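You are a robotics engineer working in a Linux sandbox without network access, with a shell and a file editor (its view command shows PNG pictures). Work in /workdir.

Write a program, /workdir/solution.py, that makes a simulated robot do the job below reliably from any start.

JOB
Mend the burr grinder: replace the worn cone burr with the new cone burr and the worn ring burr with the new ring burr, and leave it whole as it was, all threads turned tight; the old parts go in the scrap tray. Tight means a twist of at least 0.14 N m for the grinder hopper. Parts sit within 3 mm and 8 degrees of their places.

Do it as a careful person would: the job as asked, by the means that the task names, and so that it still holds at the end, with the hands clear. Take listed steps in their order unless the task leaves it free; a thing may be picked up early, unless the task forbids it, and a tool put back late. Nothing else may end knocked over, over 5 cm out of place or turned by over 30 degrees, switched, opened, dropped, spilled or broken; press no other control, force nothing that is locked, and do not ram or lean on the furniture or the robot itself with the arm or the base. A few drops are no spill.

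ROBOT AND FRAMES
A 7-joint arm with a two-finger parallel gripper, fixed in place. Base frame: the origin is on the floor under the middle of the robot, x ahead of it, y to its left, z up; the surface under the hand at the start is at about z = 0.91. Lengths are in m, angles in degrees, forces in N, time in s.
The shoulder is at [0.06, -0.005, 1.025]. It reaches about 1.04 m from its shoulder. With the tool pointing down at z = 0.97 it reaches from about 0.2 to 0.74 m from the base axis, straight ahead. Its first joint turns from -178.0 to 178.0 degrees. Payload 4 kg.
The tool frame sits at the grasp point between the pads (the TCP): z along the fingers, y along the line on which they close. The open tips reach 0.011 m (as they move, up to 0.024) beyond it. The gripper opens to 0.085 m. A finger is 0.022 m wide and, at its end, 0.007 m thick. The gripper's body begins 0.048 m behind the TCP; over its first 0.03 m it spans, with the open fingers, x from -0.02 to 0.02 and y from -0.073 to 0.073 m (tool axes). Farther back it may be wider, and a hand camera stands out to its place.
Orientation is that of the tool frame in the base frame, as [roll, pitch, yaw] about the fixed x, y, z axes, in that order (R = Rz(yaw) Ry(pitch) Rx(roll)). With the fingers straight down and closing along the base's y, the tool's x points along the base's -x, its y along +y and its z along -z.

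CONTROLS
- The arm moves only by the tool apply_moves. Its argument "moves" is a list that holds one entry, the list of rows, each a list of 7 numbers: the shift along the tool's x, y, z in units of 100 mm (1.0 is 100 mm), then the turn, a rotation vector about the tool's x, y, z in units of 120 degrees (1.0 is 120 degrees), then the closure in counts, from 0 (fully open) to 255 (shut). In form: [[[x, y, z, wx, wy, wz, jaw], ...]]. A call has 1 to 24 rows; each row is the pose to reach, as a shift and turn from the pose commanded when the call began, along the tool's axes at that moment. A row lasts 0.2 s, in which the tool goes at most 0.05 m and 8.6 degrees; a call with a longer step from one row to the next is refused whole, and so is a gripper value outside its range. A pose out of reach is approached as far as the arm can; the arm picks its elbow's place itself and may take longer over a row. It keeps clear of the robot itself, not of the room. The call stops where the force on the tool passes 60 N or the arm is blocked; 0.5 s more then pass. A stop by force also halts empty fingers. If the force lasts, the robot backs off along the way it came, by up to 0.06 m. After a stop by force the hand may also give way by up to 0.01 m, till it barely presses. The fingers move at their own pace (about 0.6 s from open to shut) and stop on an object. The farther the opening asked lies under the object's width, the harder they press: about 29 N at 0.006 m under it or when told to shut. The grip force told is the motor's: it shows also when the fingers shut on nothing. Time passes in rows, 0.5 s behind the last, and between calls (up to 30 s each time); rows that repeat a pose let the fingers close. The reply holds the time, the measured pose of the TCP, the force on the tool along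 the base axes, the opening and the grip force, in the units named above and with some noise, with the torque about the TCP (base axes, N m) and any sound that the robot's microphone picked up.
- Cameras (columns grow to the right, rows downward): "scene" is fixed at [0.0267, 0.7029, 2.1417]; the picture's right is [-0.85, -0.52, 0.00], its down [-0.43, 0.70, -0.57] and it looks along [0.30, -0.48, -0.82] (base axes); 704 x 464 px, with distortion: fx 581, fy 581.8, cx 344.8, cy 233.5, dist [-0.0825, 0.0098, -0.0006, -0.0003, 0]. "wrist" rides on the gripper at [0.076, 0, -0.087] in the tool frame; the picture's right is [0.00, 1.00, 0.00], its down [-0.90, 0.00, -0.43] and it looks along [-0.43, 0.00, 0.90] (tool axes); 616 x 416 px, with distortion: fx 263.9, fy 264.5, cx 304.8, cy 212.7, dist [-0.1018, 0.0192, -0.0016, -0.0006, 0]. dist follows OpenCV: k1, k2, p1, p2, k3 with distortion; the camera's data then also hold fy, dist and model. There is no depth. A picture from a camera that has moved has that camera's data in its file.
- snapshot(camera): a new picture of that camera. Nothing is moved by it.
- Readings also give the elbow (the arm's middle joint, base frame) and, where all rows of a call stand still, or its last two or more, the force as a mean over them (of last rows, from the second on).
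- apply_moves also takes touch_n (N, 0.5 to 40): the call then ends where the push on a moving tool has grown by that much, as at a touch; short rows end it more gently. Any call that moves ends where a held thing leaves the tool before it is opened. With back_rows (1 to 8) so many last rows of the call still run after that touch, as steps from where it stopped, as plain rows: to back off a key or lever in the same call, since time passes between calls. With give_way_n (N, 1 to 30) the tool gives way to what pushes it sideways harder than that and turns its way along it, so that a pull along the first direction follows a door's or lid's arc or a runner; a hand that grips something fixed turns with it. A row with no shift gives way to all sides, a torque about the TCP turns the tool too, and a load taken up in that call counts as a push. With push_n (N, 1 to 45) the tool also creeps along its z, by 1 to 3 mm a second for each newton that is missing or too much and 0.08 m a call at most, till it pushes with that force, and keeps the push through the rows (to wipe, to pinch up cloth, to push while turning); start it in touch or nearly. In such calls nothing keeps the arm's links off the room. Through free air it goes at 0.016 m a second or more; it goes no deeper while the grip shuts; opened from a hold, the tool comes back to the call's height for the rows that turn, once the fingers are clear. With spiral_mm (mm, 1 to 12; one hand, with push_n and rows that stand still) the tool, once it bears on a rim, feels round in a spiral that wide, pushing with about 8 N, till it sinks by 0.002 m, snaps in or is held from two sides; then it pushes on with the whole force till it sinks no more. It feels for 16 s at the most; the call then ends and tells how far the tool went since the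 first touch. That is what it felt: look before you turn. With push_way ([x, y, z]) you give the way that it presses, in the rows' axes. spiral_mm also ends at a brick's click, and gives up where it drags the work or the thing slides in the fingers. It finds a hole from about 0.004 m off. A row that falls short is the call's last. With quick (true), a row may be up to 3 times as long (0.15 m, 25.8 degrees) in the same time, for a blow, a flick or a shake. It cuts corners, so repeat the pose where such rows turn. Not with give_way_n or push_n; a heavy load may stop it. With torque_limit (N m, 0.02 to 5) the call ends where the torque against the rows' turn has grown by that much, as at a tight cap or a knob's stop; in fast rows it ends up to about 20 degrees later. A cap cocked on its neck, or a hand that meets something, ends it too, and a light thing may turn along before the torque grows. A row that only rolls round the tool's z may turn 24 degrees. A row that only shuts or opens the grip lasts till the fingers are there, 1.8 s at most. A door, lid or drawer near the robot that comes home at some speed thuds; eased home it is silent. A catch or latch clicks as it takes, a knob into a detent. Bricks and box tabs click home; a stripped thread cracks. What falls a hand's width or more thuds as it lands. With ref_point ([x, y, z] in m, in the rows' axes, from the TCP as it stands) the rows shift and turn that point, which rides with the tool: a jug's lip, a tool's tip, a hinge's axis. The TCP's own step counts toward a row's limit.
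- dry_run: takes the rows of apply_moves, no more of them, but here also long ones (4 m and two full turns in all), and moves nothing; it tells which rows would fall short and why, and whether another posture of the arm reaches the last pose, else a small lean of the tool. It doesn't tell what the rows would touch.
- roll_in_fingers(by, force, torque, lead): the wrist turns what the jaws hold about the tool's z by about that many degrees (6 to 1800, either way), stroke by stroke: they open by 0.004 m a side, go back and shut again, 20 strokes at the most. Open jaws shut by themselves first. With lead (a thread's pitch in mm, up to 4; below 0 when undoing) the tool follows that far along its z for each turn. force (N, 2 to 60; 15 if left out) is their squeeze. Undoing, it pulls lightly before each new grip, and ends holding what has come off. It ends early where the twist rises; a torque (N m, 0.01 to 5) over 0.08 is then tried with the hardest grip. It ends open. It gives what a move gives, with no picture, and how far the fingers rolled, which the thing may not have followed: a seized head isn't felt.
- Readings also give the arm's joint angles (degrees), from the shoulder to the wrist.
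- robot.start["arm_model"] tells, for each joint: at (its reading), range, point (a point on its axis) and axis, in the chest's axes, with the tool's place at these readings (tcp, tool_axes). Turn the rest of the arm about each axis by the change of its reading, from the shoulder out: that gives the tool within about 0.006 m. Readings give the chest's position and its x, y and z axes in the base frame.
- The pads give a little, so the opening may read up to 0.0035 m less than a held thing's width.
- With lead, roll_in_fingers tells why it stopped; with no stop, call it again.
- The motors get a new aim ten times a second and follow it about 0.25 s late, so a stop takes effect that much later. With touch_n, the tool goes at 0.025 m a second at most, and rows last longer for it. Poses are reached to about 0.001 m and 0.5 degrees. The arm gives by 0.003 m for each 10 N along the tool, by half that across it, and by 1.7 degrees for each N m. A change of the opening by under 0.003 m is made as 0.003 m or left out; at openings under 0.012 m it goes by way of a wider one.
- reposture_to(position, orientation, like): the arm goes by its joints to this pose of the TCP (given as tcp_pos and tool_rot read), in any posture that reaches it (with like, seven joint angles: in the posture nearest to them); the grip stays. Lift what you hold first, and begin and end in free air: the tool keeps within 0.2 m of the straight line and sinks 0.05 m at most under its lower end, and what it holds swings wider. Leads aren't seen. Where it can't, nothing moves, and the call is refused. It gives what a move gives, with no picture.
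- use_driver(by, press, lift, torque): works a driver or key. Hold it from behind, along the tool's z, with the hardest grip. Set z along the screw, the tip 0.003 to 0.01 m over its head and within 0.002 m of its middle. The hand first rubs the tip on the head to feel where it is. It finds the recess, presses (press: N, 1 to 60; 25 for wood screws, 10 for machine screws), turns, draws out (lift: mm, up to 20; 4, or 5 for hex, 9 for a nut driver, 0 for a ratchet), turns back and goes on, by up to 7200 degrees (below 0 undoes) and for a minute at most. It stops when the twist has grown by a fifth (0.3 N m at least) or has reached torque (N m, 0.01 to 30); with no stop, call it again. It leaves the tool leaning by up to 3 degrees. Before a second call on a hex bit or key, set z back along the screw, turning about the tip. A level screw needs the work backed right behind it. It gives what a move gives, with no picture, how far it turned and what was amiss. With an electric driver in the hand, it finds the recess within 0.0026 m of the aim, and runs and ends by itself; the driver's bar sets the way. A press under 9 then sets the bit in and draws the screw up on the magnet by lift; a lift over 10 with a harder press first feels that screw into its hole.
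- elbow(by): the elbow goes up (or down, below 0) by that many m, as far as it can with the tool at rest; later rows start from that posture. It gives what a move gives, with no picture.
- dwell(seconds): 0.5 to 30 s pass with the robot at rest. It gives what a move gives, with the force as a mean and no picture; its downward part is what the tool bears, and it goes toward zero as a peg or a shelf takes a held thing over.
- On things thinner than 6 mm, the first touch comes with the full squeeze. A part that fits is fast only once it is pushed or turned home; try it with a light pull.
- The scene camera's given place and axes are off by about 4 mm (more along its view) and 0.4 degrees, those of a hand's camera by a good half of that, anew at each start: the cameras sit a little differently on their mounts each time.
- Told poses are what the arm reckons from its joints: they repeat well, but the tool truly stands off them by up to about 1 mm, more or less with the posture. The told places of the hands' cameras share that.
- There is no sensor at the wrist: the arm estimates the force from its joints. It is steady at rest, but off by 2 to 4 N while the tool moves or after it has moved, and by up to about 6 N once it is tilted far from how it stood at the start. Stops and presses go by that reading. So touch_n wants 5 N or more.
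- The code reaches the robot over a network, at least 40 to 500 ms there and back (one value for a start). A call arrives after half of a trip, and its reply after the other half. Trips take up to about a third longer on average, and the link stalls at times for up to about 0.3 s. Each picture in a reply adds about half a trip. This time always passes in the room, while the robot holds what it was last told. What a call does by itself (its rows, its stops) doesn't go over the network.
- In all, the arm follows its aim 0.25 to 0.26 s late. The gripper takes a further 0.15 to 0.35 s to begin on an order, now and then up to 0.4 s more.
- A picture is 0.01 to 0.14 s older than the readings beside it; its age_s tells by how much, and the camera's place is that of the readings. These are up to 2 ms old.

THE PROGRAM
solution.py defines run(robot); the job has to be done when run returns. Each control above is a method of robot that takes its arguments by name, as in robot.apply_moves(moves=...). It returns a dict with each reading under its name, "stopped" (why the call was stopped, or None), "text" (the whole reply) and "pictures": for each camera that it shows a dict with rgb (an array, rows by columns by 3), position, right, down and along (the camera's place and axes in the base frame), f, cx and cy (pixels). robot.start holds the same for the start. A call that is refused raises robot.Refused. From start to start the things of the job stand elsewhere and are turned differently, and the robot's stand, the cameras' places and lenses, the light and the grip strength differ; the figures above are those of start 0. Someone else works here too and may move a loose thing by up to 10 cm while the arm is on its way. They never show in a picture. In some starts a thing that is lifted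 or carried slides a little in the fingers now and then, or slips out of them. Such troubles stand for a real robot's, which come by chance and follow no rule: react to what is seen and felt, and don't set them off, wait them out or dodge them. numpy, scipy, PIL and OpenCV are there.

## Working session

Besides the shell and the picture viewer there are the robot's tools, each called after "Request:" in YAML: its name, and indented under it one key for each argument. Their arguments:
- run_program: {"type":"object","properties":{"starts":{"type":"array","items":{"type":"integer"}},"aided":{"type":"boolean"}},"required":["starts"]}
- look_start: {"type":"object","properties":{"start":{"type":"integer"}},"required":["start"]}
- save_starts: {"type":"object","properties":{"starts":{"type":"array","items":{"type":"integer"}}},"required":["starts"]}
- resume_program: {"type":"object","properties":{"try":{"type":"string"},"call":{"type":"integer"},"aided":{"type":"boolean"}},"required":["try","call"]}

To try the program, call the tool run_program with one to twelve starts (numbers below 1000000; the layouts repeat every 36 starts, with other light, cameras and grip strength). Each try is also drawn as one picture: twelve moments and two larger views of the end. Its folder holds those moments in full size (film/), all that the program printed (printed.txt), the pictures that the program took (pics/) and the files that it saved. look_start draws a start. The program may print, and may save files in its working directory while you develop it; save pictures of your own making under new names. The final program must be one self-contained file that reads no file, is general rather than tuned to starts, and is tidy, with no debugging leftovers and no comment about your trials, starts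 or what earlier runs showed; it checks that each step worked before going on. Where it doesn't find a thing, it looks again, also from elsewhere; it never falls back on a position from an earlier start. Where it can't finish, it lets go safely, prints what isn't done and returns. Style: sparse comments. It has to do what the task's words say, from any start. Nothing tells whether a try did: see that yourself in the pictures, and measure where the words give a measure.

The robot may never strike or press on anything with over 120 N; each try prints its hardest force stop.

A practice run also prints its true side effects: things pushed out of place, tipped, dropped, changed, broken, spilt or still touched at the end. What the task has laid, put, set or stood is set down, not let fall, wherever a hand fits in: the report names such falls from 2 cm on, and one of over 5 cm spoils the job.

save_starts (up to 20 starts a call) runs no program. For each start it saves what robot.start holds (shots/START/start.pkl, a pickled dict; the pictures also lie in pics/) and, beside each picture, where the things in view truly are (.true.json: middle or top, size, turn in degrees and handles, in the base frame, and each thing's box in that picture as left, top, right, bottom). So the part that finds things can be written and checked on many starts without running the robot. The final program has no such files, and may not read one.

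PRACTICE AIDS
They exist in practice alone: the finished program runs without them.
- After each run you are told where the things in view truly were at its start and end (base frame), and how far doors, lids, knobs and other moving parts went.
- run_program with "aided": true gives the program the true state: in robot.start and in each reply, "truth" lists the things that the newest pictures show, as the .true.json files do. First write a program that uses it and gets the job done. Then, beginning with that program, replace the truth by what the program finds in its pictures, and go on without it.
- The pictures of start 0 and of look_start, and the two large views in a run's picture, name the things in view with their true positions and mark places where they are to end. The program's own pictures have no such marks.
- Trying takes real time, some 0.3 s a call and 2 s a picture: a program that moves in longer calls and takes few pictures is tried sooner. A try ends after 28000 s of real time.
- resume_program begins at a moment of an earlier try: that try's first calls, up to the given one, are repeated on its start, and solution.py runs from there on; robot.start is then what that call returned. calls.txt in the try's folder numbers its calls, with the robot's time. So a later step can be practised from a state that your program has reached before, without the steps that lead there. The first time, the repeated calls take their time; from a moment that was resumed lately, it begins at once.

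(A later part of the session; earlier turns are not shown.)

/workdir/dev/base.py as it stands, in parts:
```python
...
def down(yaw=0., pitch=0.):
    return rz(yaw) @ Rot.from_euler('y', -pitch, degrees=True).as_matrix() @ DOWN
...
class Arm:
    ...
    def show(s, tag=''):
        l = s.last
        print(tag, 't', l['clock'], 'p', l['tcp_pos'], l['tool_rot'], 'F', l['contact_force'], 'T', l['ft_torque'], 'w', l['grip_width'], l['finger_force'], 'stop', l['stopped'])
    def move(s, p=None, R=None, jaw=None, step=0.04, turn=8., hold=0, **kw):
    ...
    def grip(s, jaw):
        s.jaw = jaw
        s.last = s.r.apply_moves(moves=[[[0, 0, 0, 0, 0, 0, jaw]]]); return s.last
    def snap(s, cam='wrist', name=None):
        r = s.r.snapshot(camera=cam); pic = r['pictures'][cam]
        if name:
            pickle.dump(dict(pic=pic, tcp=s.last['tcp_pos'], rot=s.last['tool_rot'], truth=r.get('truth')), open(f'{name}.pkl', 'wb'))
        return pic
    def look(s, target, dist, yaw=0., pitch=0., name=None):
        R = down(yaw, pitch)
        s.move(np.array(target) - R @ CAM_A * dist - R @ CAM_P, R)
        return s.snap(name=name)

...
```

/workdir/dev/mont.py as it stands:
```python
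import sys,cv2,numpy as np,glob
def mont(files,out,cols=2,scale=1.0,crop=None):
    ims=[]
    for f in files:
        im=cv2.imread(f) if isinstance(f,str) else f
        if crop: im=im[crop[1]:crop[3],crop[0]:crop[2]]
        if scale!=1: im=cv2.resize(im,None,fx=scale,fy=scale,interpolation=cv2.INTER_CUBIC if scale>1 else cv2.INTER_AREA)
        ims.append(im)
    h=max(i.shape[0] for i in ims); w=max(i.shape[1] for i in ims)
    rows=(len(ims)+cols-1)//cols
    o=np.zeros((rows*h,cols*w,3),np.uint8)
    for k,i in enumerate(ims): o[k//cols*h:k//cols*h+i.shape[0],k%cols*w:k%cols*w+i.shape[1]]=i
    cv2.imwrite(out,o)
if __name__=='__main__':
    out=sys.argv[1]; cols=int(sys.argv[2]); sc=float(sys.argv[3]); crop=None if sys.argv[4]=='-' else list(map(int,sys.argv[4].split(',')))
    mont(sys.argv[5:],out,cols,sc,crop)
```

View /workdir/v/a.png

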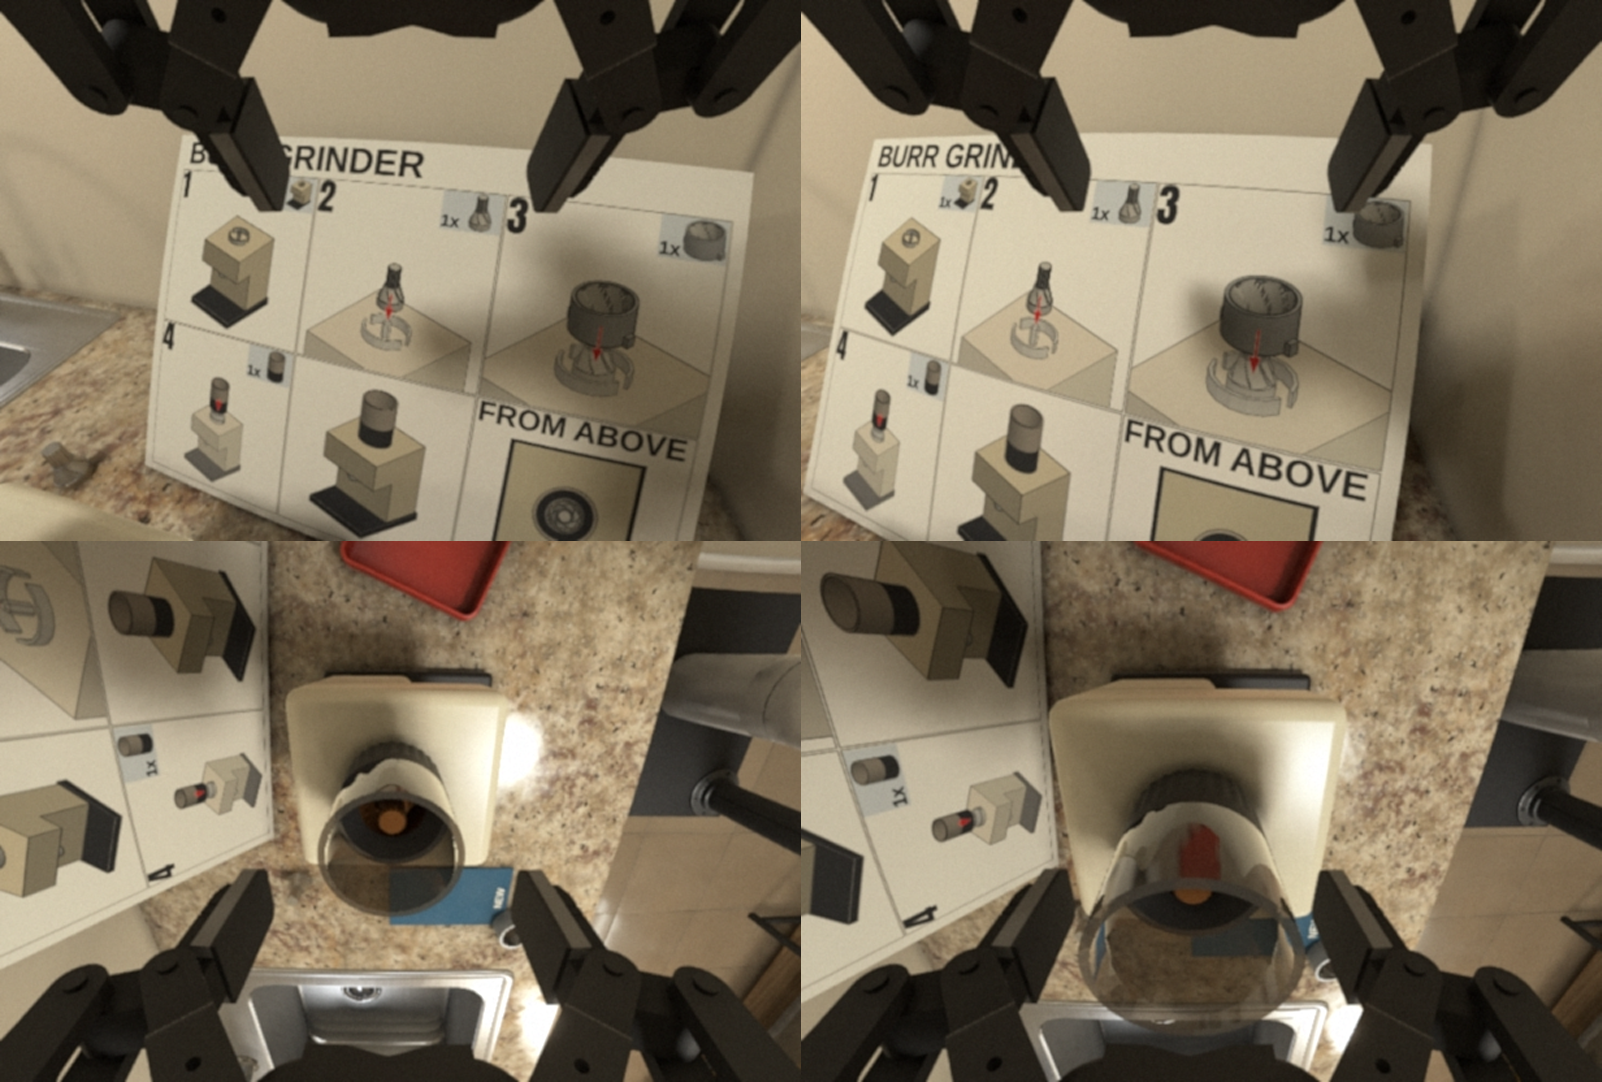

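```bash
cd /workdir; cat >> dev/base.py <<'E'

def tr(a, cam='scene', names=('burr', 'hopper')):
    r = a.r.snapshot(camera=cam)
    for t in r.get('truth') or []:
        if 'centre' in t and any(n in t['name'] for n in names): print('   ', t['name'], t['centre'], t['yaw'], t['tilt'], t['foot_top_z'])
    return r
E
cat > dev/e3.py <<'E'
def run(robot):
    a = Arm(robot)
    a.move(a.p + [0, 0, 0.06], step=0.01); a.show('lift'); a.snap()
    a.move(R=down(-60)); a.move(R=down(-150)); print(a.last['joint angles'])
    a.move([0.36, 0.14, 1.19], down(120)); a.move([0.36, 0.16, 0.985], down(120)); a.show()
    a.move([0.36, 0.16, 0.95], down(120), touch_n=6); a.show('touch')
    a.grip(0); a.move(a.p + [0, 0, 0.12]); a.move(a.p + [0, 0, 0.12]); tr(a)
    for yaw in (90, 135, 180):
        a.move([0.5, 0.05, 1.16], down(yaw)); a.snap()
        a.move([0.5, 0.05, 1.11], down(yaw)); a.snap()
    a.move([0.5, 0.05, 1.16], down(90))
    a.look([0.5, 0.05, 1.08], 0.13, 90, -25.5)
    a.move([0.5, 0.05, 1.16], down(90))
    a.move([0.5, 0.05, 1.083], down(90), hold=2); a.show(); a.snap()
    a.grip(255); a.show('ring grip'); a.snap()
    for k in range(5):
        a.move(a.p + [0, 0, 0.005], hold=2); a.show('up')
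    tr(a, 'wrist')
    a.move(a.p + [0, 0, 0.04]); tr(a, 'wrist')
    a.move([0.463, -0.12, 1.15], down(90)); a.move([0.463, -0.12, 0.96]); a.move([0.463, -0.12, 0.92], touch_n=6); a.show('touch')
    a.grip(60); a.move(a.p + [0, 0, 0.05]); a.snap(); a.move(a.p + [0, 0, 0.17], jaw=0)
    for yaw in (90, 180):
        a.move([0.5, 0.05, 1.16], down(yaw)); a.snap()
        a.move([0.5, 0.05, 1.11], down(yaw)); a.snap()
    a.move([0.5, 0.05, 1.095], down(90), hold=2); a.show()
    a.grip(255); a.show('cone grip'); a.snap()
    for k in range(6):
        a.move(a.p + [0, 0, 0.005], hold=2); a.show('up')
    tr(a, 'wrist')
    a.move(a.p + [0, 0, 0.03]); tr(a, 'wrist')
    a.move([0.463, -0.17, 1.15], down(90)); a.move([0.463, -0.17, 0.97]); a.move([0.463, -0.17, 0.93], touch_n=6); a.show('touch')
    a.grip(150); a.move(a.p + [0, 0, 0.05]); a.snap(); a.move(a.p + [0, 0, 0.17], jaw=0)
    for yaw in (90, 135, 180):
        a.move([0.5, 0.05, 1.16], down(yaw)); a.snap()
        a.move([0.5, 0.05, 1.095], down(yaw)); a.snap()
    a.move([0.5, 0.05, 1.16], down(90))
    a.look([0.5, 0.05, 1.07], 0.12, 90, -25.5)
    a.move([0.5, 0.05, 1.16], down(90)); tr(a)
E
cat dev/base.py dev/e3.py > solution.py
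```

```text
(no output)
```

Request:
resume_program:
  try: "runs/004_start0"
  call: 18
  aided: true

```text
start 0: the program ran to its end; ended at 187 s after 90 calls; force stops 0; side effects: none; picture: runs/005_start0/film.png
truly, at the start (base frame, m): new cone burr middle [0.613, 0.224, 0.932], turned 148.0 degrees; new ring burr middle [0.346, 0.291, 0.925], turned -118.0 degrees; grinder hopper middle [0.5, 0.05, 1.099], turned -90.0 degrees; scrap tray top [0.463, -0.139, 0.914], turned -113.0 degrees; scrap tray middle [0.463, -0.139, 0.924], turned -113.0 degrees; burr grinder middle [0.488, 0.05, 0.994], turned -90.0 degrees; grinder leaflet middle [0.71, -0.055, 1.043], turned -96.0 degrees
truly, at the end (base frame, m): new cone burr middle [0.613, 0.224, 0.932], turned 148.0 degrees; new ring burr middle [0.346, 0.291, 0.925], turned -118.0 degrees; grinder hopper middle [0.36, 0.16, 0.949], turned -60.0 degrees; worn cone burr middle [0.464, -0.17, 0.936], turned -90.0 degrees; worn ring burr middle [0.464, -0.121, 0.927], turned -90.0 degrees; scrap tray top [0.463, -0.139, 0.914], turned -113.0 degrees; burr grinder middle [0.487, 0.05, 0.994], turned -90.0 degrees; grinder leaflet middle [0.71, -0.055, 1.043], turned -96.0 degrees; scrap tray middle [0.463, -0.139, 0.924], turned -113.0 degrees; spares pad middle [0.43, 0.25, 0.912], turned -90.0 degrees
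d by as much as was asked; the commanded pose now lies on the row's line, as far along as the tool got
 t 152.1 p [0.4996, 0.0497, 1.0958] [-179.9, 0.0, -90.2] F [0.0, -0.3, 1.1] T [-0.14, -0.24, 0.16] w 0.0851 0.0 stop None
cone grip t 153.5 p [0.4996, 0.0496, 1.0957] [-179.9, 0.0, -90.2] F [0.1, -0.3, 1.1] T [-0.13, -0.24, 0.17] w 0.0195 28.1 stop None
up t 154.8 p [0.4997, 0.0496, 1.0999] [-179.9, 0.0, -90.2] F [0.1, -0.3, -1.2] T [-0.13, -0.08, 0.0] w 0.0195 29.4 stop None
up t 156.0 p [0.4996, 0.0493, 1.1054] [-179.9, 0.0, -90.2] F [-0.3, 0.1, -1.4] T [-0.17, 0.04, 0.11] w 0.0195 28.2 stop None
up t 157.1 p [0.4995, 0.0495, 1.1108] [-179.9, 0.0, -90.2] F [-0.3, 0.0, -1.7] T [-0.01, -0.2, 0.14] w 0.0195 28.5 stop None
up t 158.3 p [0.4994, 0.0496, 1.116] [-179.9, 0.0, -90.2] F [-0.5, 0.1, -2.2] T [0.07, -0.23, -0.03] w 0.0195 29.2 stop None
up t 159.5 p [0.4995, 0.0495, 1.1204] [-179.9, 0.0, -90.2] F [-1.1, 0.2, -2.6] T [-0.02, -0.23, 0.08] w 0.0195 28.7 stop None
up t 160.7 p [0.4992, 0.0501, 1.1257] [-179.9, 0.0, -90.2] F [-0.9, 0.2, -2.6] T [0.05, -0.45, -0.09] w 0.0195 29.0 stop None
    new cone burr [0.613, 0.224, 0.932] 148.0 0 [0.91, 0.954]
    new ring burr [0.346, 0.291, 0.925] -118.0 7 [0.91, 0.941]
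    grinder hopper [0.36, 0.16, 0.949] -60.0 0 [0.91, 0.988]
    worn cone burr [0.499, 0.051, 1.112] -90.0 0 [1.09, 1.134]
    worn ring burr [0.464, -0.121, 0.927] -90.0 0 [0.914, 0.94]
    burr grinder [0.487, 0.05, 0.994] -90.0 0 [0.91, 1.078]
    new cone burr [0.613, 0.224, 0.932] 148.0 0 [0.91, 0.954]
    new ring burr [0.346, 0.291, 0.925] -118.0 7 [0.91, 0.941]
    grinder hopper [0.36, 0.16, 0.949] -60.0 0 [0.91, 0.988]
    worn cone burr [0.499, 0.05, 1.142] -90.0 0 [1.12, 1.164]
    worn ring burr [0.464, -0.121, 0.927] -90.0 0 [0.914, 0.94]
    burr grinder [0.487, 0.05, 0.994] -90.0 0 [0.91, 1.078]
touch t 167.0 p [0.4635, -0.1705, 0.9494] [-179.9, 0.0, -90.2] F [-1.5, -1.4, 0.3] T [0.02, -0.19, 0.2] w 0.0195 28.8 stop stopped in row 1: the force on the tool changed by as much as was asked; the commanded pose now lies on the row's line, as far along as the tool got
    new cone burr [0.613, 0.224, 0.932] 148.0 0 [0.91, 0.954]
    new ring burr [0.346, 0.291, 0.925] -118.0 7 [0.91, 0.941]
    grinder hopper [0.36, 0.16, 0.949] -60.0 0 [0.91, 0.988]
    worn cone burr [0.464, -0.17, 0.936] -90.0 0 [0.914, 0.958]
    worn ring burr [0.464, -0.121, 0.927] -90.0 0 [0.914, 0.94]
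    burr grinder [0.487, 0.05, 0.994] -90.0 0 [0.91, 1.078]
```

```bash
cd /workdir; grep -v -E "^(chest|dict_keys|elbow|    new|    burr)" runs/005_start0/printed.txt | cut -c1-150 | head -24; ls runs/005_start0/pics | grep png | tr '\n' ' '
```

```text
lift t 88.0 p [0.4992, 0.0499, 1.1885] [179.7, 0.6, -149.7] F [-0.7, -0.3, -1.7] T [0.15, -0.27, 0.07] w 0.0587 28.9 stop None
[-15.2, 23.0, -39.4, 56.1, 15.0, 105.3, 12.1]
 t 99.1 p [0.36, 0.1597, 0.9843] [-180.0, 0.1, -60.1] F [-0.1, -0.5, -0.3] T [0.09, -0.23, 0.0] w 0.0587 29.1 stop None
touch t 100.8 p [0.3599, 0.1598, 0.9664] [179.9, 0.1, -60.1] F [-0.7, -0.2, 1.2] T [-0.01, -0.02, 0.14] w 0.0587 28.2 stop stopped in row 1: the force
    grinder hopper [0.36, 0.16, 0.949] -60.0 0 [0.91, 0.988]
    worn cone burr [0.5, 0.05, 1.082] -90.0 0 [1.06, 1.104]
    worn ring burr [0.5, 0.05, 1.073] -90.0 0 [1.06, 1.086]
 t 122.1 p [0.4993, 0.0499, 1.0822] [179.8, 0.4, -90.4] F [-0.5, -0.5, 1.0] T [-0.15, 0.07, 0.12] w 0.0851 0.1 stop None
ring grip t 124.3 p [0.4999, 0.0501, 1.0825] [179.8, 0.2, -90.3] F [-0.5, -0.4, 0.4] T [-0.07, -0.28, 0.1] w 0.0505 28.6 stop None
up t 125.6 p [0.5, 0.0501, 1.0826] [179.6, 0.2, -90.2] F [0.2, -0.2, -13.5] T [0.01, -0.01, 0.15] w 0.0505 28.7 stop None
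up t 126.8 p [0.4998, 0.0501, 1.0859] [179.6, 0.2, -90.2] F [-1.2, -0.7, -17.7] T [-0.12, -0.29, 0.32] w 0.0502 28.6 stop None
up t 128.9 p [0.5002, 0.0501, 1.097] [179.7, 0.3, -90.2] F [0.2, -0.6, -0.6] T [0.18, 0.03, 0.2] w 0.0439 27.8 stop None
up t 130.1 p [0.5001, 0.0501, 1.1019] [179.7, 0.3, -90.2] F [0.0, -0.3, -1.8] T [-0.08, 0.04, -0.03] w 0.0439 27.5 stop None
up t 131.2 p [0.5003, 0.0502, 1.1073] [179.7, 0.3, -90.2] F [0.0, -1.1, -1.9] T [0.06, -0.1, 0.0] w 0.0439 27.4 stop None
    grinder hopper [0.36, 0.16, 0.949] -60.0 0 [0.91, 0.988]
    worn cone burr [0.5, 0.05, 1.082] -90.0 0 [1.06, 1.104]
    worn ring burr [0.5, 0.05, 1.088] -90.0 2 [1.074, 1.102]
    grinder hopper [0.36, 0.16, 0.949] -60.0 0 [0.91, 0.988]
    worn cone burr [0.5, 0.05, 1.082] -90.0 0 [1.06, 1.104]
    worn ring burr [0.5, 0.05, 1.128] -90.0 2 [1.114, 1.143]
touch t 137.2 p [0.4641, -0.1202, 0.946] [180.0, 0.1, -90.2] F [-1.7, -1.3, 1.4] T [0.12, -0.18, 0.15] w 0.0439 27.9 stop stopped in row 1: the force 
 t 152.1 p [0.4996, 0.0497, 1.0958] [-179.9, 0.0, -90.2] F [0.0, -0.3, 1.1] T [-0.14, -0.24, 0.16] w 0.0851 0.0 stop None
cone grip t 153.5 p [0.4996, 0.0496, 1.0957] [-179.9, 0.0, -90.2] F [0.1, -0.3, 1.1] T [-0.13, -0.24, 0.17] w 0.0195 28.1 stop None
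up t 154.8 p [0.4997, 0.0496, 1.0999] [-179.9, 0.0, -90.2] F [0.1, -0.3, -1.2] T [-0.13, -0.08, 0.0] w 0.0195 29.4 stop None
026_wrist.png 038_scene.png 040_wrist.png 042_wrist.png 045_wrist.png 047_wrist.png 049_wrist.png 051_wrist.png 055_wrist.png 058_wrist.png 061_wrist.png 068_wrist.png 070_wrist.png 077_wrist.png 080_wrist.png 082_wrist.png 085_wrist.png 087_wrist.png 090_wrist.png 098_wrist.png 100_wrist.png 107_wrist.png 110_wrist.png 113_wrist.png 115_wrist.png 117_wrist.png 119_wrist.png 121_wrist.png 125_wrist.png 127_scene.png 
```

```bash
cd /workdir; python3 - <<'E'
import cv2,sys
sys.path.insert(0,'dev')
from mont import mont
P='runs/005_start0/pics'
mont([f'{P}/{k}_wrist.png' for k in ('042','047','051','055','058','061','070','082','087')],'v/a.png',3,2.0,(175,130,435,370))
mont([f'{P}/{k}_wrist.png' for k in ('090','100','110','113','117','121','125','077','107')],'v/b.png',3,2.0,(175,130,435,370))
E
```

```text
(no output)
```

View /workdir/v/a.png

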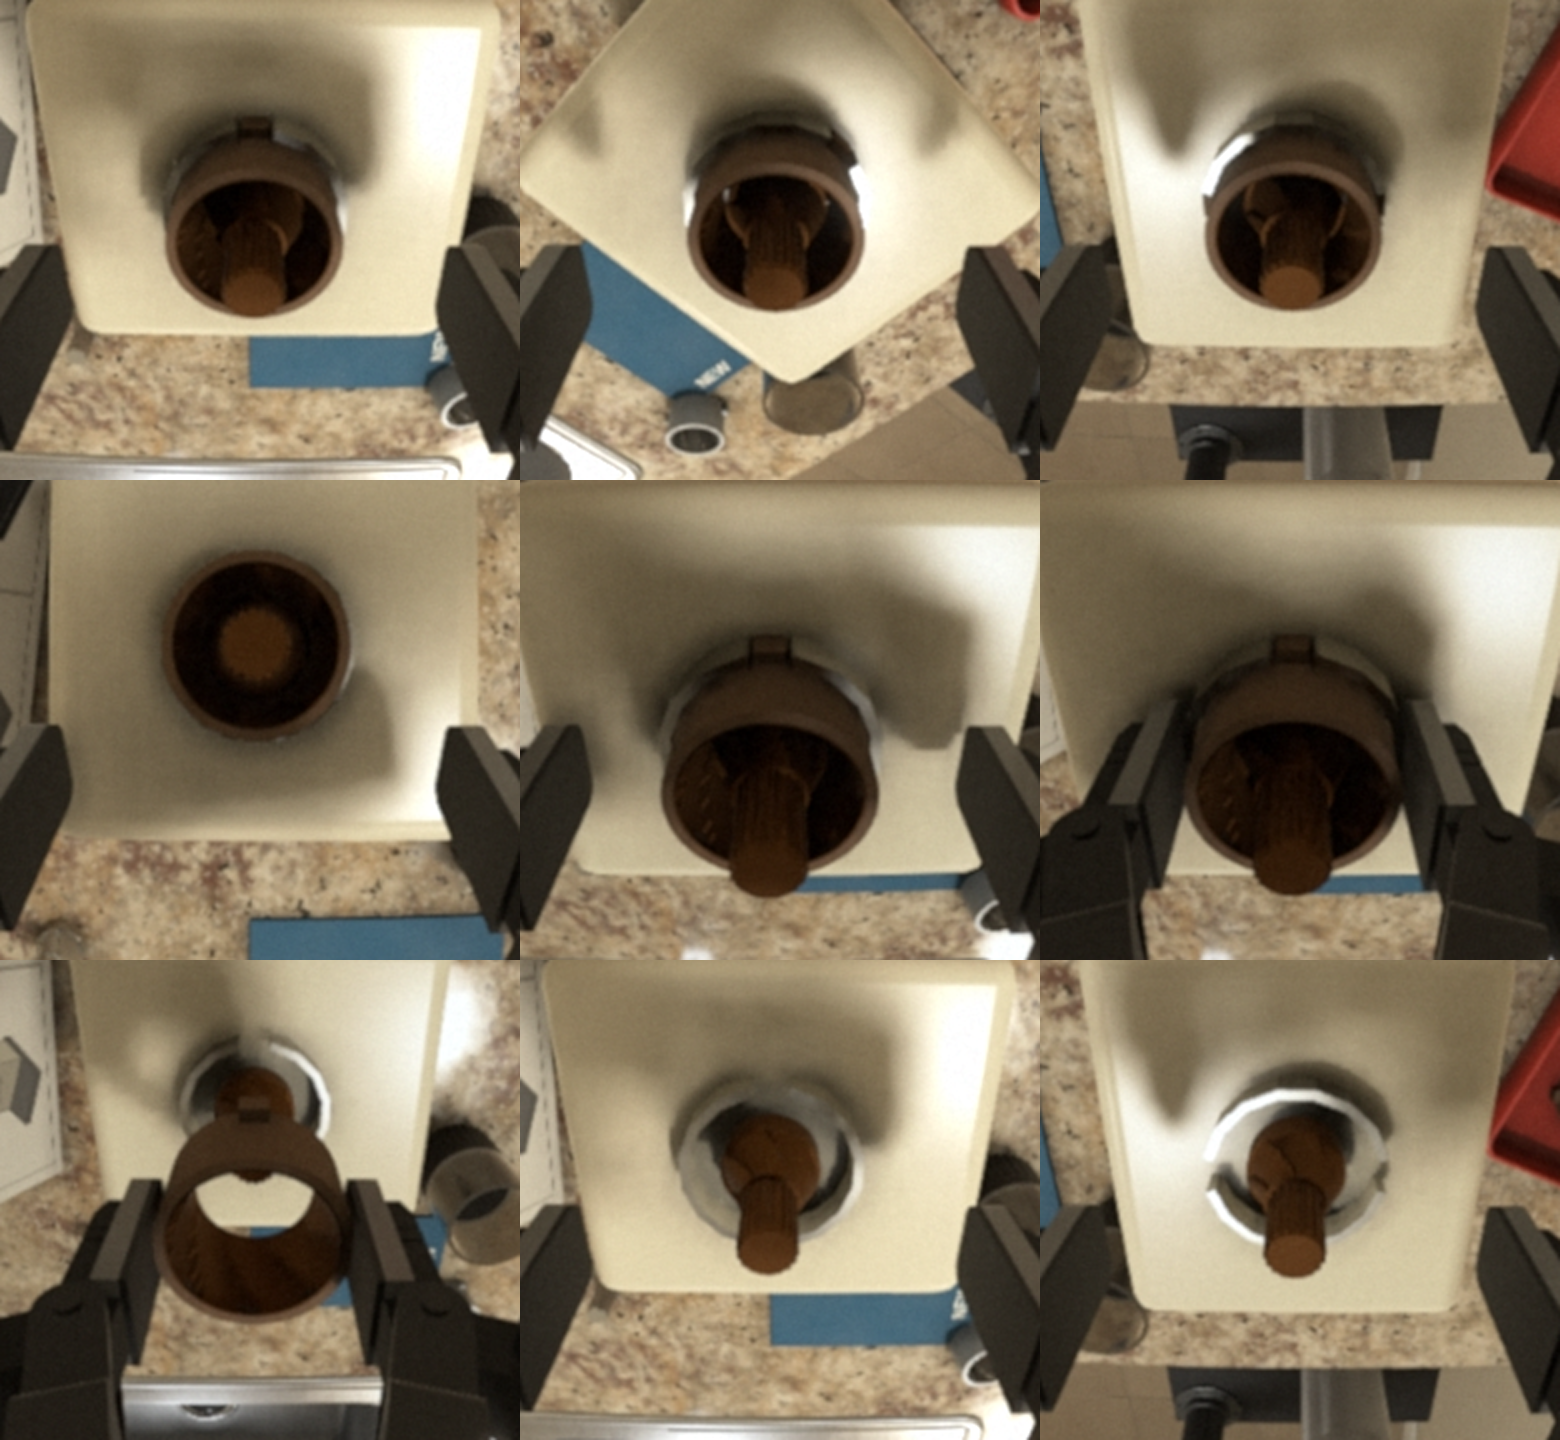

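View /workdir/v/b.png

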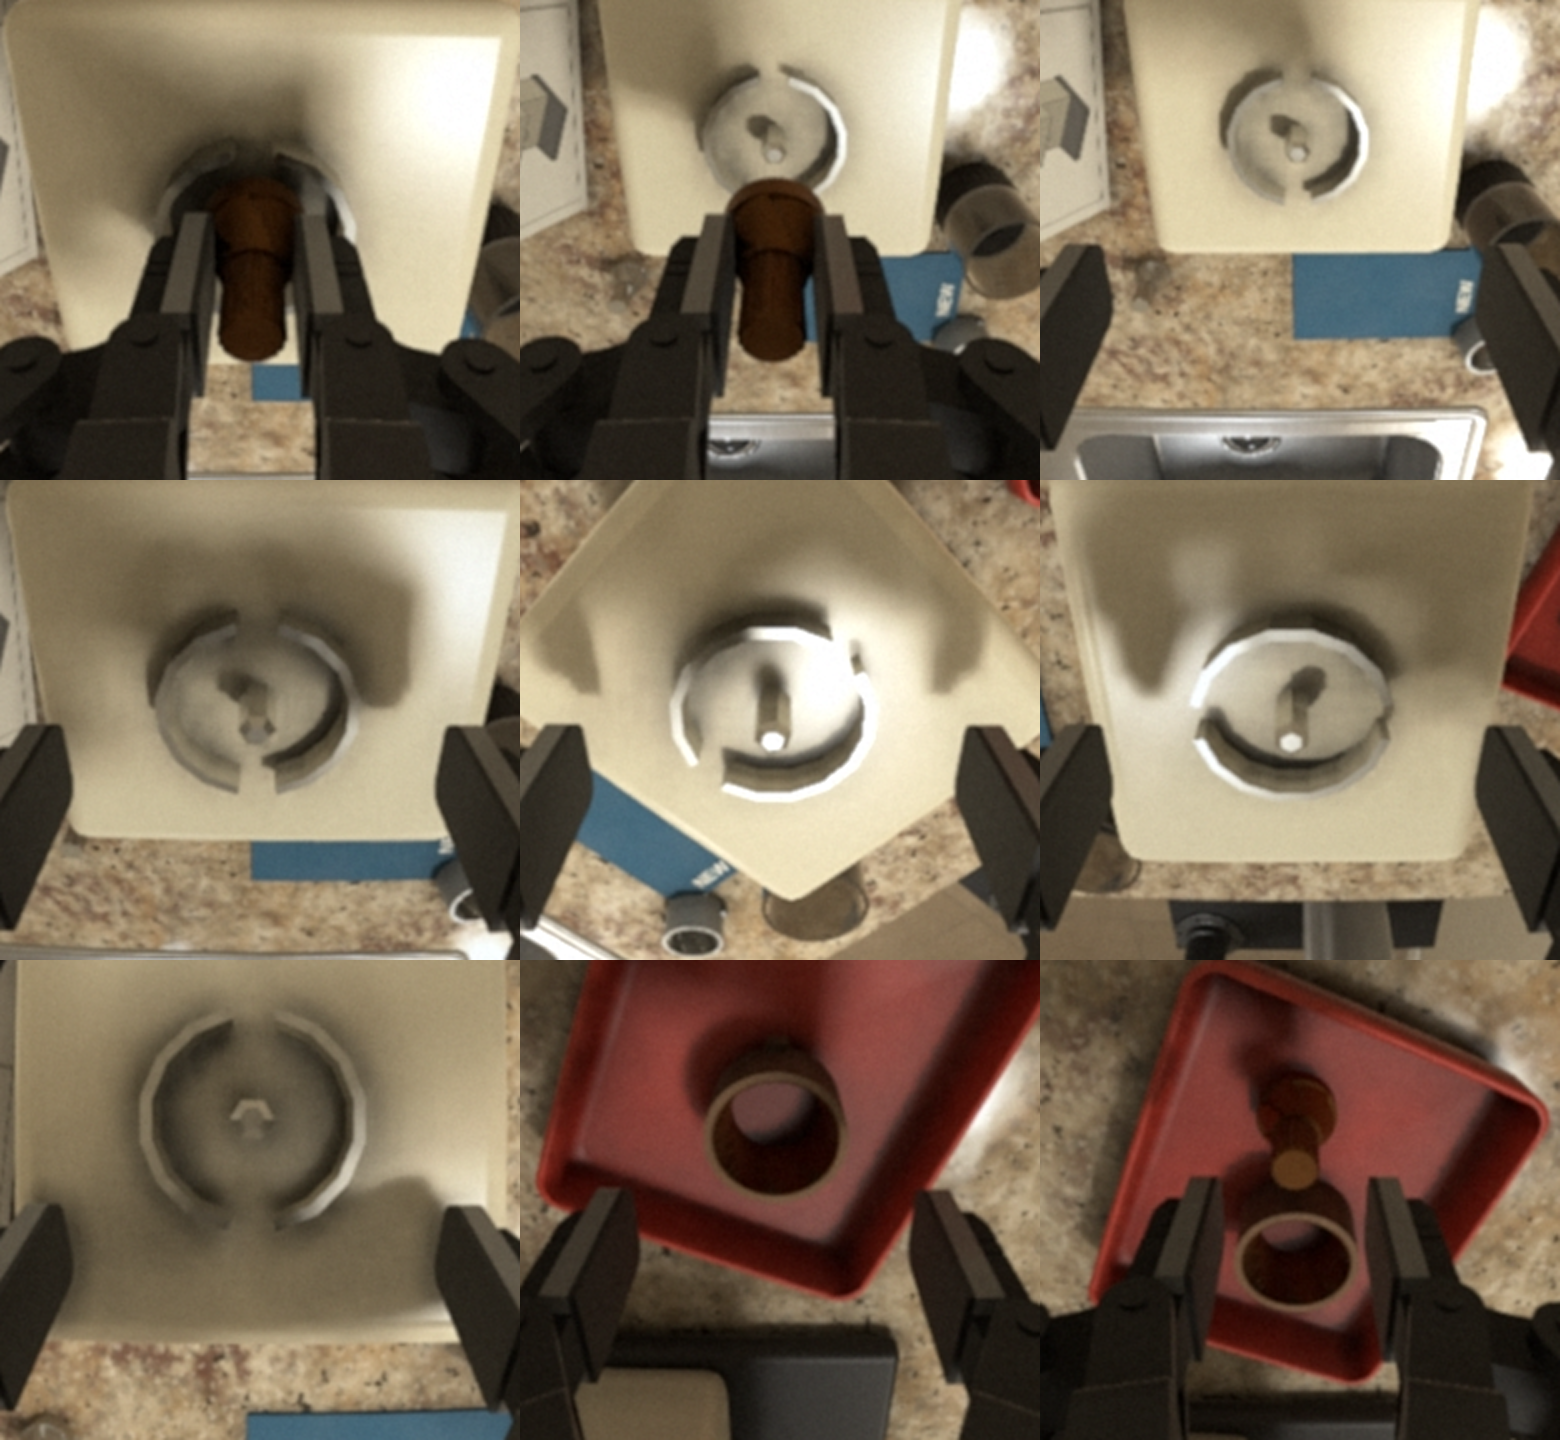

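```bash
cd /workdir; cat >> dev/base.py <<'E'

def settle(a, p, R, n=3):
    for k in range(n):
        a.move(p, R)
        if np.linalg.norm((a.p - p)[:2]) < 0.00015: break
def short(a, tag=''):
    l = a.last
    print(tag, 't', l['clock'], l['tcp_pos'], l['tool_rot'], 'F', l['contact_force'], 'T', l['ft_torque'], 'w', l['grip_width'], (l['stopped'] or '')[:70])
E
cat > dev/e4.py <<'E'
def run(robot):
    a = Arm(robot)
    a.move([0.55, 0.26, 1.16], down(180)); a.move([0.613, 0.224, 1.1], down(270), jaw=130)
    settle(a, [0.613, 0.224, 0.961], down(270)); short(a); a.snap()
    a.grip(255); short(a, 'grip'); a.snap()
    a.move([0.613, 0.224, 1.16]); tr(a, 'wrist', ['new cone'])
    a.move([0.5, 0.05, 1.16], down(150))
    settle(a, [0.5, 0.05, 1.135], down(152)); short(a); tr(a, 'wrist', ['new cone', 'burr gr'])
    for dx, dy, dyaw in [(0, 0, 0), (0, 0, 30), (0, 0, 15), (0, 0, 8), (0, 0, 4), (1, 0, 0), (0, 1, 0), (2, 0, 0), (0, 2, 0), (2, 0, 30), (3, 0, 0)]:
        p = np.array([0.5 + dx / 1000, 0.05 + dy / 1000, 1.133])
        settle(a, p, down(152 + dyaw))
        a.move(p - [0, 0, 0.03], down(152 + dyaw), step=0.002, touch_n=6); short(a, str((dx, dy, dyaw))); tr(a, 'wrist', ['new cone'])
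        a.move(a.p + [0, 0, 1.133 - a.p[2]], step=0.01)
E
cat dev/base.py dev/e4.py > solution.py
```

```text
(no output)
```

Request:
resume_program:
  try: "runs/005_start0"
  call: 90
  aided: true

```text
start 0: the program ran to its end; ended at 269 s after 76 calls; force stops 1, the hardest at 64 N; side effects: grinder tipped; grinder was pushed out of place; new cone is still touched; picture: runs/006_start0/film.png
truly, at the start (base frame, m): new cone burr middle [0.613, 0.224, 0.932], turned 148.0 degrees; new ring burr middle [0.346, 0.291, 0.925], turned -118.0 degrees; grinder hopper middle [0.5, 0.05, 1.099], turned -90.0 degrees; scrap tray top [0.463, -0.139, 0.914], turned -113.0 degrees; scrap tray middle [0.463, -0.139, 0.924], turned -113.0 degrees; burr grinder middle [0.488, 0.05, 0.994], turned -90.0 degrees; grinder leaflet middle [0.71, -0.055, 1.043], turned -96.0 degrees
truly, at the end (base frame, m): new cone burr middle [0.504, 0.05, 1.101], turned 29.0 degrees; new ring burr middle [0.344, 0.291, 0.925], turned -119.0 degrees; grinder hopper middle [0.36, 0.16, 0.949], turned -60.0 degrees; worn cone burr middle [0.464, -0.17, 0.936], turned -90.0 degrees; worn ring burr middle [0.464, -0.121, 0.927], turned -90.0 degrees; scrap tray top [0.463, -0.139, 0.914], turned -113.0 degrees; burr grinder middle [0.474, 0.198, 0.972], turned 91.0 degrees; grinder leaflet middle [0.71, -0.055, 1.043], turned -96.0 degrees; scrap tray middle [0.463, -0.139, 0.924], turned -113.0 degrees; spares pad middle [0.426, 0.25, 0.912], turned -90.0 degrees
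truly, parts that move: tap spout turns from 0 (shut) to 60 (open) degrees: 0 at the start, 0 to 0 on the way, 0 at the end; tap lever turns from 0 (shut) to 40 (open) degrees: 0 at the start, 0 to 0 on the way, 0 at the end
 t 178.9 [0.6146, 0.2234, 0.9641] [178.7, -0.3, 89.9] F [-1.0, 0.1, 0.7] T [0.03, -0.2, -0.01] w 0.0416 
grip t 180.4 [0.6144, 0.2232, 0.9636] [178.5, -0.5, 89.9] F [-1.2, 0.1, 0.2] T [-0.06, -0.15, -0.06] w 0.0135 
    new cone burr [0.614, 0.227, 1.115] 147.0 1 [1.093, 1.137]
 t 189.2 [0.4992, 0.0498, 1.1351] [179.9, 0.1, -28.1] F [-0.4, -0.5, -1.3] T [0.01, -0.13, 0.08] w 0.0135 
    new cone burr [0.5, 0.05, 1.103] 29.0 1 [1.081, 1.126]
    burr grinder [0.474, 0.198, 0.972] 91.0 90 [0.91, 1.034]
(0, 0, 0) t 195.3 [0.5001, 0.0497, 1.1037] [179.9, 0.0, -28.1] F [-1.3, -0.4, 0.5] T [-0.08, -0.29, 0.12] w 0.0135 
    new cone burr [0.501, 0.049, 1.072] 29.0 1 [1.05, 1.094]
(0, 0, 30) t 203.3 [0.5006, 0.0499, 1.1034] [-179.8, 0.0, 1.7] F [-1.0, -0.8, -0.1] T [0.14, 0.0, 0.34] w 0.0135 
    new cone burr [0.502, 0.05, 1.072] 59.0 1 [1.049, 1.094]
(0, 0, 15) t 210.8 [0.5002, 0.0501, 1.1032] [179.8, -0.2, -12.8] F [-0.6, -0.6, 0.4] T [-0.01, -0.4, 0.15] w 0.0135 
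    new cone burr [0.501, 0.05, 1.072] 45.0 0 [1.049, 1.094]
(0, 0, 8) t 216.5 [0.4998, 0.0502, 1.1033] [-179.8, -0.1, -20.0] F [-0.4, 0.5, 0.1] T [-0.18, -0.04, 0.19] w 0.0135 
    new cone burr [0.501, 0.05, 1.072] 37.0 1 [1.05, 1.094]
(0, 0, 4) t 223.7 [0.5002, 0.0498, 1.1036] [-179.7, -0.2, -24.0] F [-1.1, -0.9, 1.7] T [-0.02, -0.31, 0.03] w 0.0135 
    new cone burr [0.501, 0.05, 1.072] 33.0 1 [1.05, 1.094]
(1, 0, 0) t 230.4 [0.5008, 0.0499, 1.1024] [-179.7, -0.1, -28.3] F [-0.2, -0.3, 0.3] T [0.05, -0.1, 0.22] w 0.0135 
    new cone burr [0.502, 0.05, 1.071] 29.0 1 [1.049, 1.093]
(0, 1, 0) t 237.9 [0.5001, 0.0511, 1.1034] [-179.8, 0.0, -27.8] F [-0.6, -0.2, 0.8] T [0.02, -0.14, 0.14] w 0.0135 
    new cone burr [0.501, 0.051, 1.072] 30.0 1 [1.05, 1.094]
(2, 0, 0) t 245.3 [0.5022, 0.0502, 1.1028] [179.7, -0.3, -28.0] F [-0.2, -0.2, 0.7] T [0.22, -0.08, 0.01] w 0.0135 
    new cone burr [0.503, 0.05, 1.071] 29.0 0 [1.049, 1.093]
(0, 2, 0) t 252.8 [0.5, 0.0524, 1.103] [180.0, 0.2, -28.0] F [-0.5, 0.1, -0.7] T [0.09, -0.21, -0.01] w 0.0135 
    new cone burr [0.501, 0.052, 1.072] 29.0 1 [1.049, 1.094]
(2, 0, 30) t 259.2 [0.5018, 0.0505, 1.1028] [-179.9, 0.0, 2.0] F [-0.3, 0.3, 1.3] T [-0.19, -0.32, 0.07] w 0.0135 
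    new cone burr [0.503, 0.051, 1.071] 59.0 1 [1.049, 1.093]
(3, 0, 0) t 267.4 [0.5028, 0.0506, 1.1032] [179.7, -0.1, -28.0] F [-0.7, -0.2, 0.9] T [0.13, -0.31, 0.11] w 0.0135 
    new cone burr [0.504, 0.05, 1.072] 29.0 0 [1.05, 1.094]
```

```bash
cd /workdir; sed -n 88,106p runs/006_start0/calls.txt; head -5 runs/006_start0/printed.txt | cut -c1-200; ls runs/006_start0/film
```

```text
88 168.2 s apply_moves
89 169.1 s apply_moves
90 169.2 s snapshot
91 172.3 s apply_moves
92 175.4 s apply_moves
93 176.8 s apply_moves
94 177.9 s apply_moves
95 178.9 s apply_moves
96 179.0 s snapshot
97 180.4 s apply_moves
98 180.5 s snapshot
99 182.8 s apply_moves
100 182.9 s snapshot
101 186.8 s apply_moves
102 187.7 s apply_moves
103 188.5 s apply_moves
104 189.2 s apply_moves
105 189.3 s snapshot
106 190.2 s apply_moves
 t 178.9 [0.6146, 0.2234, 0.9641] [178.7, -0.3, 89.9] F [-1.0, 0.1, 0.7] T [0.03, -0.2, -0.01] w 0.0416 
grip t 180.4 [0.6144, 0.2232, 0.9636] [178.5, -0.5, 89.9] F [-1.2, 0.1, 0.2] T [-0.06, -0.15, -0.06] w 0.0135 
    new cone burr [0.614, 0.227, 1.115] 147.0 1 [1.093, 1.137]
 t 189.2 [0.4992, 0.0498, 1.1351] [179.9, 0.1, -28.1] F [-0.4, -0.5, -1.3] T [0.01, -0.13, 0.08] w 0.0135 
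    new cone burr [0.5, 0.05, 1.103] 29.0 1 [1.081, 1.126]
00_77s.png
01_91s.png
02_103s.png
03_115s.png
04_129s.png
05_144s.png
06_161s.png
07_179s.png
08_199s.png
09_224s.png
10_253s.png
11_269s.png
```

View /workdir/runs/006_start0/film.png

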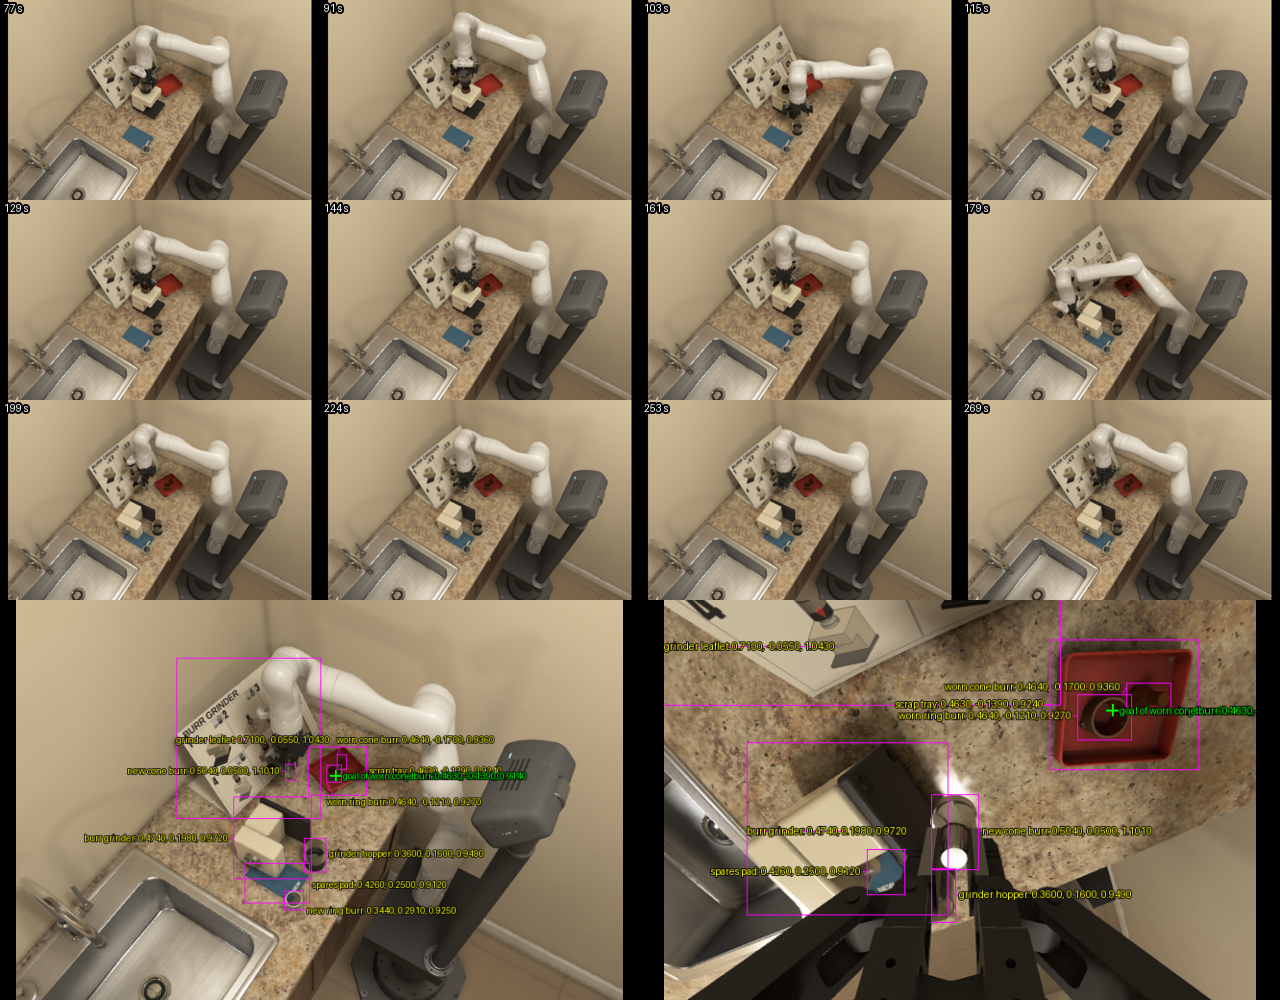

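```bash
cd /workdir; tail -1 runs/005_start0/calls.txt
```

```text
108 187.4 s snapshot
```

Request:
resume_program:
  try: "runs/005_start0"
  call: 108
  aided: true

```text
start 0: the program ran to its end; ended at 275 s after 81 calls; force stops 0; side effects: new cone is still touched; picture: runs/007_start0/film.png
truly, at the start (base frame, m): new cone burr middle [0.613, 0.224, 0.932], turned 148.0 degrees; new ring burr middle [0.346, 0.291, 0.925], turned -118.0 degrees; grinder hopper middle [0.5, 0.05, 1.099], turned -90.0 degrees; scrap tray top [0.463, -0.139, 0.914], turned -113.0 degrees; scrap tray middle [0.463, -0.139, 0.924], turned -113.0 degrees; burr grinder middle [0.488, 0.05, 0.994], turned -90.0 degrees; grinder leaflet middle [0.71, -0.055, 1.043], turned -96.0 degrees
truly, at the end (base frame, m): new cone burr middle [0.504, 0.05, 1.105], turned 30.0 degrees; new ring burr middle [0.346, 0.291, 0.925], turned -118.0 degrees; grinder hopper middle [0.36, 0.16, 0.949], turned -60.0 degrees; worn cone burr middle [0.464, -0.17, 0.936], turned -90.0 degrees; worn ring burr middle [0.464, -0.121, 0.927], turned -90.0 degrees; scrap tray top [0.463, -0.139, 0.914], turned -113.0 degrees; burr grinder middle [0.487, 0.05, 0.994], turned -90.0 degrees; grinder leaflet middle [0.71, -0.055, 1.043], turned -96.0 degrees; scrap tray middle [0.463, -0.139, 0.924], turned -113.0 degrees; spares pad middle [0.43, 0.25, 0.912], turned -90.0 degrees
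truly, parts that move: tap spout turns from 0 (shut) to 60 (open) degrees: 0 at the start, 0 to 0 on the way, 0 at the end; tap lever turns from 0 (shut) to 40 (open) degrees: 0 at the start, 0 to 0 on the way, 0 at the end
e burr [0.5, 0.05, 1.082] 30.0 0 [1.06, 1.104]
(0, 0, 30) t 219.1 [0.4996, 0.0503, 1.1266] [179.7, 0.2, 1.8] F [0.2, 0.0, 0.2] T [0.05, -0.13, 0.02] w 0.0135 stopped in row 7: the force on the tool changed by as much as was aske
    new cone burr [0.5, 0.05, 1.098] 59.0 1 [1.076, 1.12]
(0, 0, 15) t 224.6 [0.4996, 0.0501, 1.1265] [-180.0, 0.1, -12.6] F [-1.0, -0.5, 1.8] T [-0.06, -0.34, 0.07] w 0.0135 stopped in row 7: the force on the tool changed by as much as was aske
    new cone burr [0.5, 0.05, 1.098] 45.0 1 [1.076, 1.12]
(0, 0, 8) t 230.9 [0.4995, 0.0502, 1.1136] [-180.0, 0.0, -20.4] F [-1.2, -0.4, -0.6] T [-0.02, -0.2, 0.15] w 0.0135 stopped in row 13: the force on the tool changed by as much as was ask
    new cone burr [0.5, 0.05, 1.085] 37.0 1 [1.063, 1.108]
(0, 0, 4) t 237.9 [0.4993, 0.0505, 1.1104] [-179.8, -0.1, -23.7] F [-0.4, 0.0, 2.2] T [-0.13, -0.27, 0.25] w 0.0135 stopped in row 15: the force on the tool changed by as much as was ask
    new cone burr [0.5, 0.05, 1.082] 34.0 1 [1.06, 1.104]
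(1, 0, 0) t 244.9 [0.5002, 0.0501, 1.1109] [-180.0, 0.0, -27.9] F [-1.8, -0.9, 0.6] T [0.05, -0.35, 0.1] w 0.0135 stopped in row 14: the force on the tool changed by as much as was ask
    new cone burr [0.501, 0.05, 1.082] 30.0 2 [1.06, 1.105]
(0, 1, 0) t 252.1 [0.5003, 0.0502, 1.1109] [179.8, 0.0, -28.1] F [-0.4, -0.2, 0.1] T [-0.09, -0.07, 0.15] w 0.0135 stopped in row 15: the force on the tool changed by as much as was ask
    new cone burr [0.5, 0.05, 1.082] 29.0 2 [1.06, 1.105]
(2, 0, 0) t 257.4 [0.5021, 0.0494, 1.1282] [-179.8, -0.2, -27.6] F [-1.0, -0.3, 1.8] T [-0.03, -0.23, 0.05] w 0.0135 stopped in row 5: the force on the tool changed by as much as was aske
    new cone burr [0.503, 0.049, 1.1] 30.0 2 [1.077, 1.122]
(0, 2, 0) t 262.4 [0.4995, 0.0524, 1.1283] [179.8, 0.0, -28.1] F [-1.9, 0.0, 1.2] T [-0.11, -0.35, -0.03] w 0.0135 stopped in row 6: the force on the tool changed by as much as was aske
    new cone burr [0.5, 0.052, 1.1] 29.0 2 [1.078, 1.123]
(2, 0, 30) t 268.1 [0.5011, 0.0504, 1.1267] [-179.8, -0.2, 2.0] F [0.2, 0.1, 0.3] T [-0.1, -0.01, 0.13] w 0.0135 stopped in row 6: the force on the tool changed by as much as was aske
    new cone burr [0.501, 0.051, 1.099] 59.0 3 [1.076, 1.122]
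(3, 0, 0) t 273.8 [0.5029, 0.0492, 1.1269] [-179.9, -0.2, -28.0] F [-1.6, -1.8, -0.1] T [0.2, -0.09, 0.11] w 0.0135 stopped in row 6: the force on the tool changed by as much as was aske
    new cone burr [0.503, 0.049, 1.099] 30.0 5 [1.075, 1.122]
```

```bash
cd /workdir; cat > dev/e5.py <<'E'
def run(robot):
    a = Arm(robot)
    a.move([0.55, 0.26, 1.16], down(180)); a.move([0.613, 0.224, 1.1], down(270), jaw=130)
    for z in (0.951, 0.953, 0.955, 0.957):
        a.grip(170); settle(a, [0.613, 0.224, z], down(270)); a.grip(255); short(a, 'grip')
    a.snap()
    a.move([0.613, 0.224, 1.16]); tr(a, 'wrist', ['new cone'])
    a.move([0.5, 0.05, 1.16], down(150))
    p = np.array([0.4997, 0.05, 1.130])
    settle(a, p, down(152 + 35)); short(a); tr(a, 'wrist', ['new cone'])
    a.move(p - [0, 0, 0.03], step=0.002, touch_n=6); short(a, 'touch')
    a.last = robot.apply_moves(moves=[[[0, 0, 0, 0, 0, 0, 255]] * 3], push_n=5); short(a, 'push')
    for k in range(10):
        a.last = robot.apply_moves(moves=[[[0, 0, 0, 0, 0, 2 * (i + 1) / 120, 255] for i in range(3)]], push_n=5); short(a, 'twist'); tr(a, 'wrist', ['new cone'])
        if a.p[2] < 1.119: break
    a.last = robot.apply_moves(moves=[[[0, 0, 0, 0, 0, 0, 255]] * 10], push_n=10); short(a, 'push'); print(a.last['text']); tr(a, 'wrist', ['new cone', 'burr gr'])
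    a.grip(150); a.move(a.p + [0, 0, 0.06]); a.snap()
    a.move([0.346, 0.291, 1.16], down(62 + 90), jaw=30)
    a.move([0.346, 0.291, 1.0], down(62))
    settle(a, [0.346, 0.291, 0.9455], down(62)); a.snap(); a.grip(255); short(a, 'ring'); tr(a, 'wrist', ['new ring'])
    a.move(a.p + [0, 0, 0.02]); tr(a, 'wrist', ['new ring'])
    a.move([0.346, 0.291, 1.16]); a.move([0.5, 0.05, 1.16], down(90)); tr(a, 'wrist', ['new ring'])
    settle(a, [0.4997, 0.05, 1.11], down(90)); short(a); tr(a, 'wrist', ['new ring'])
E
cat dev/base.py dev/e5.py > solution.py
```

```text
(no output)
```

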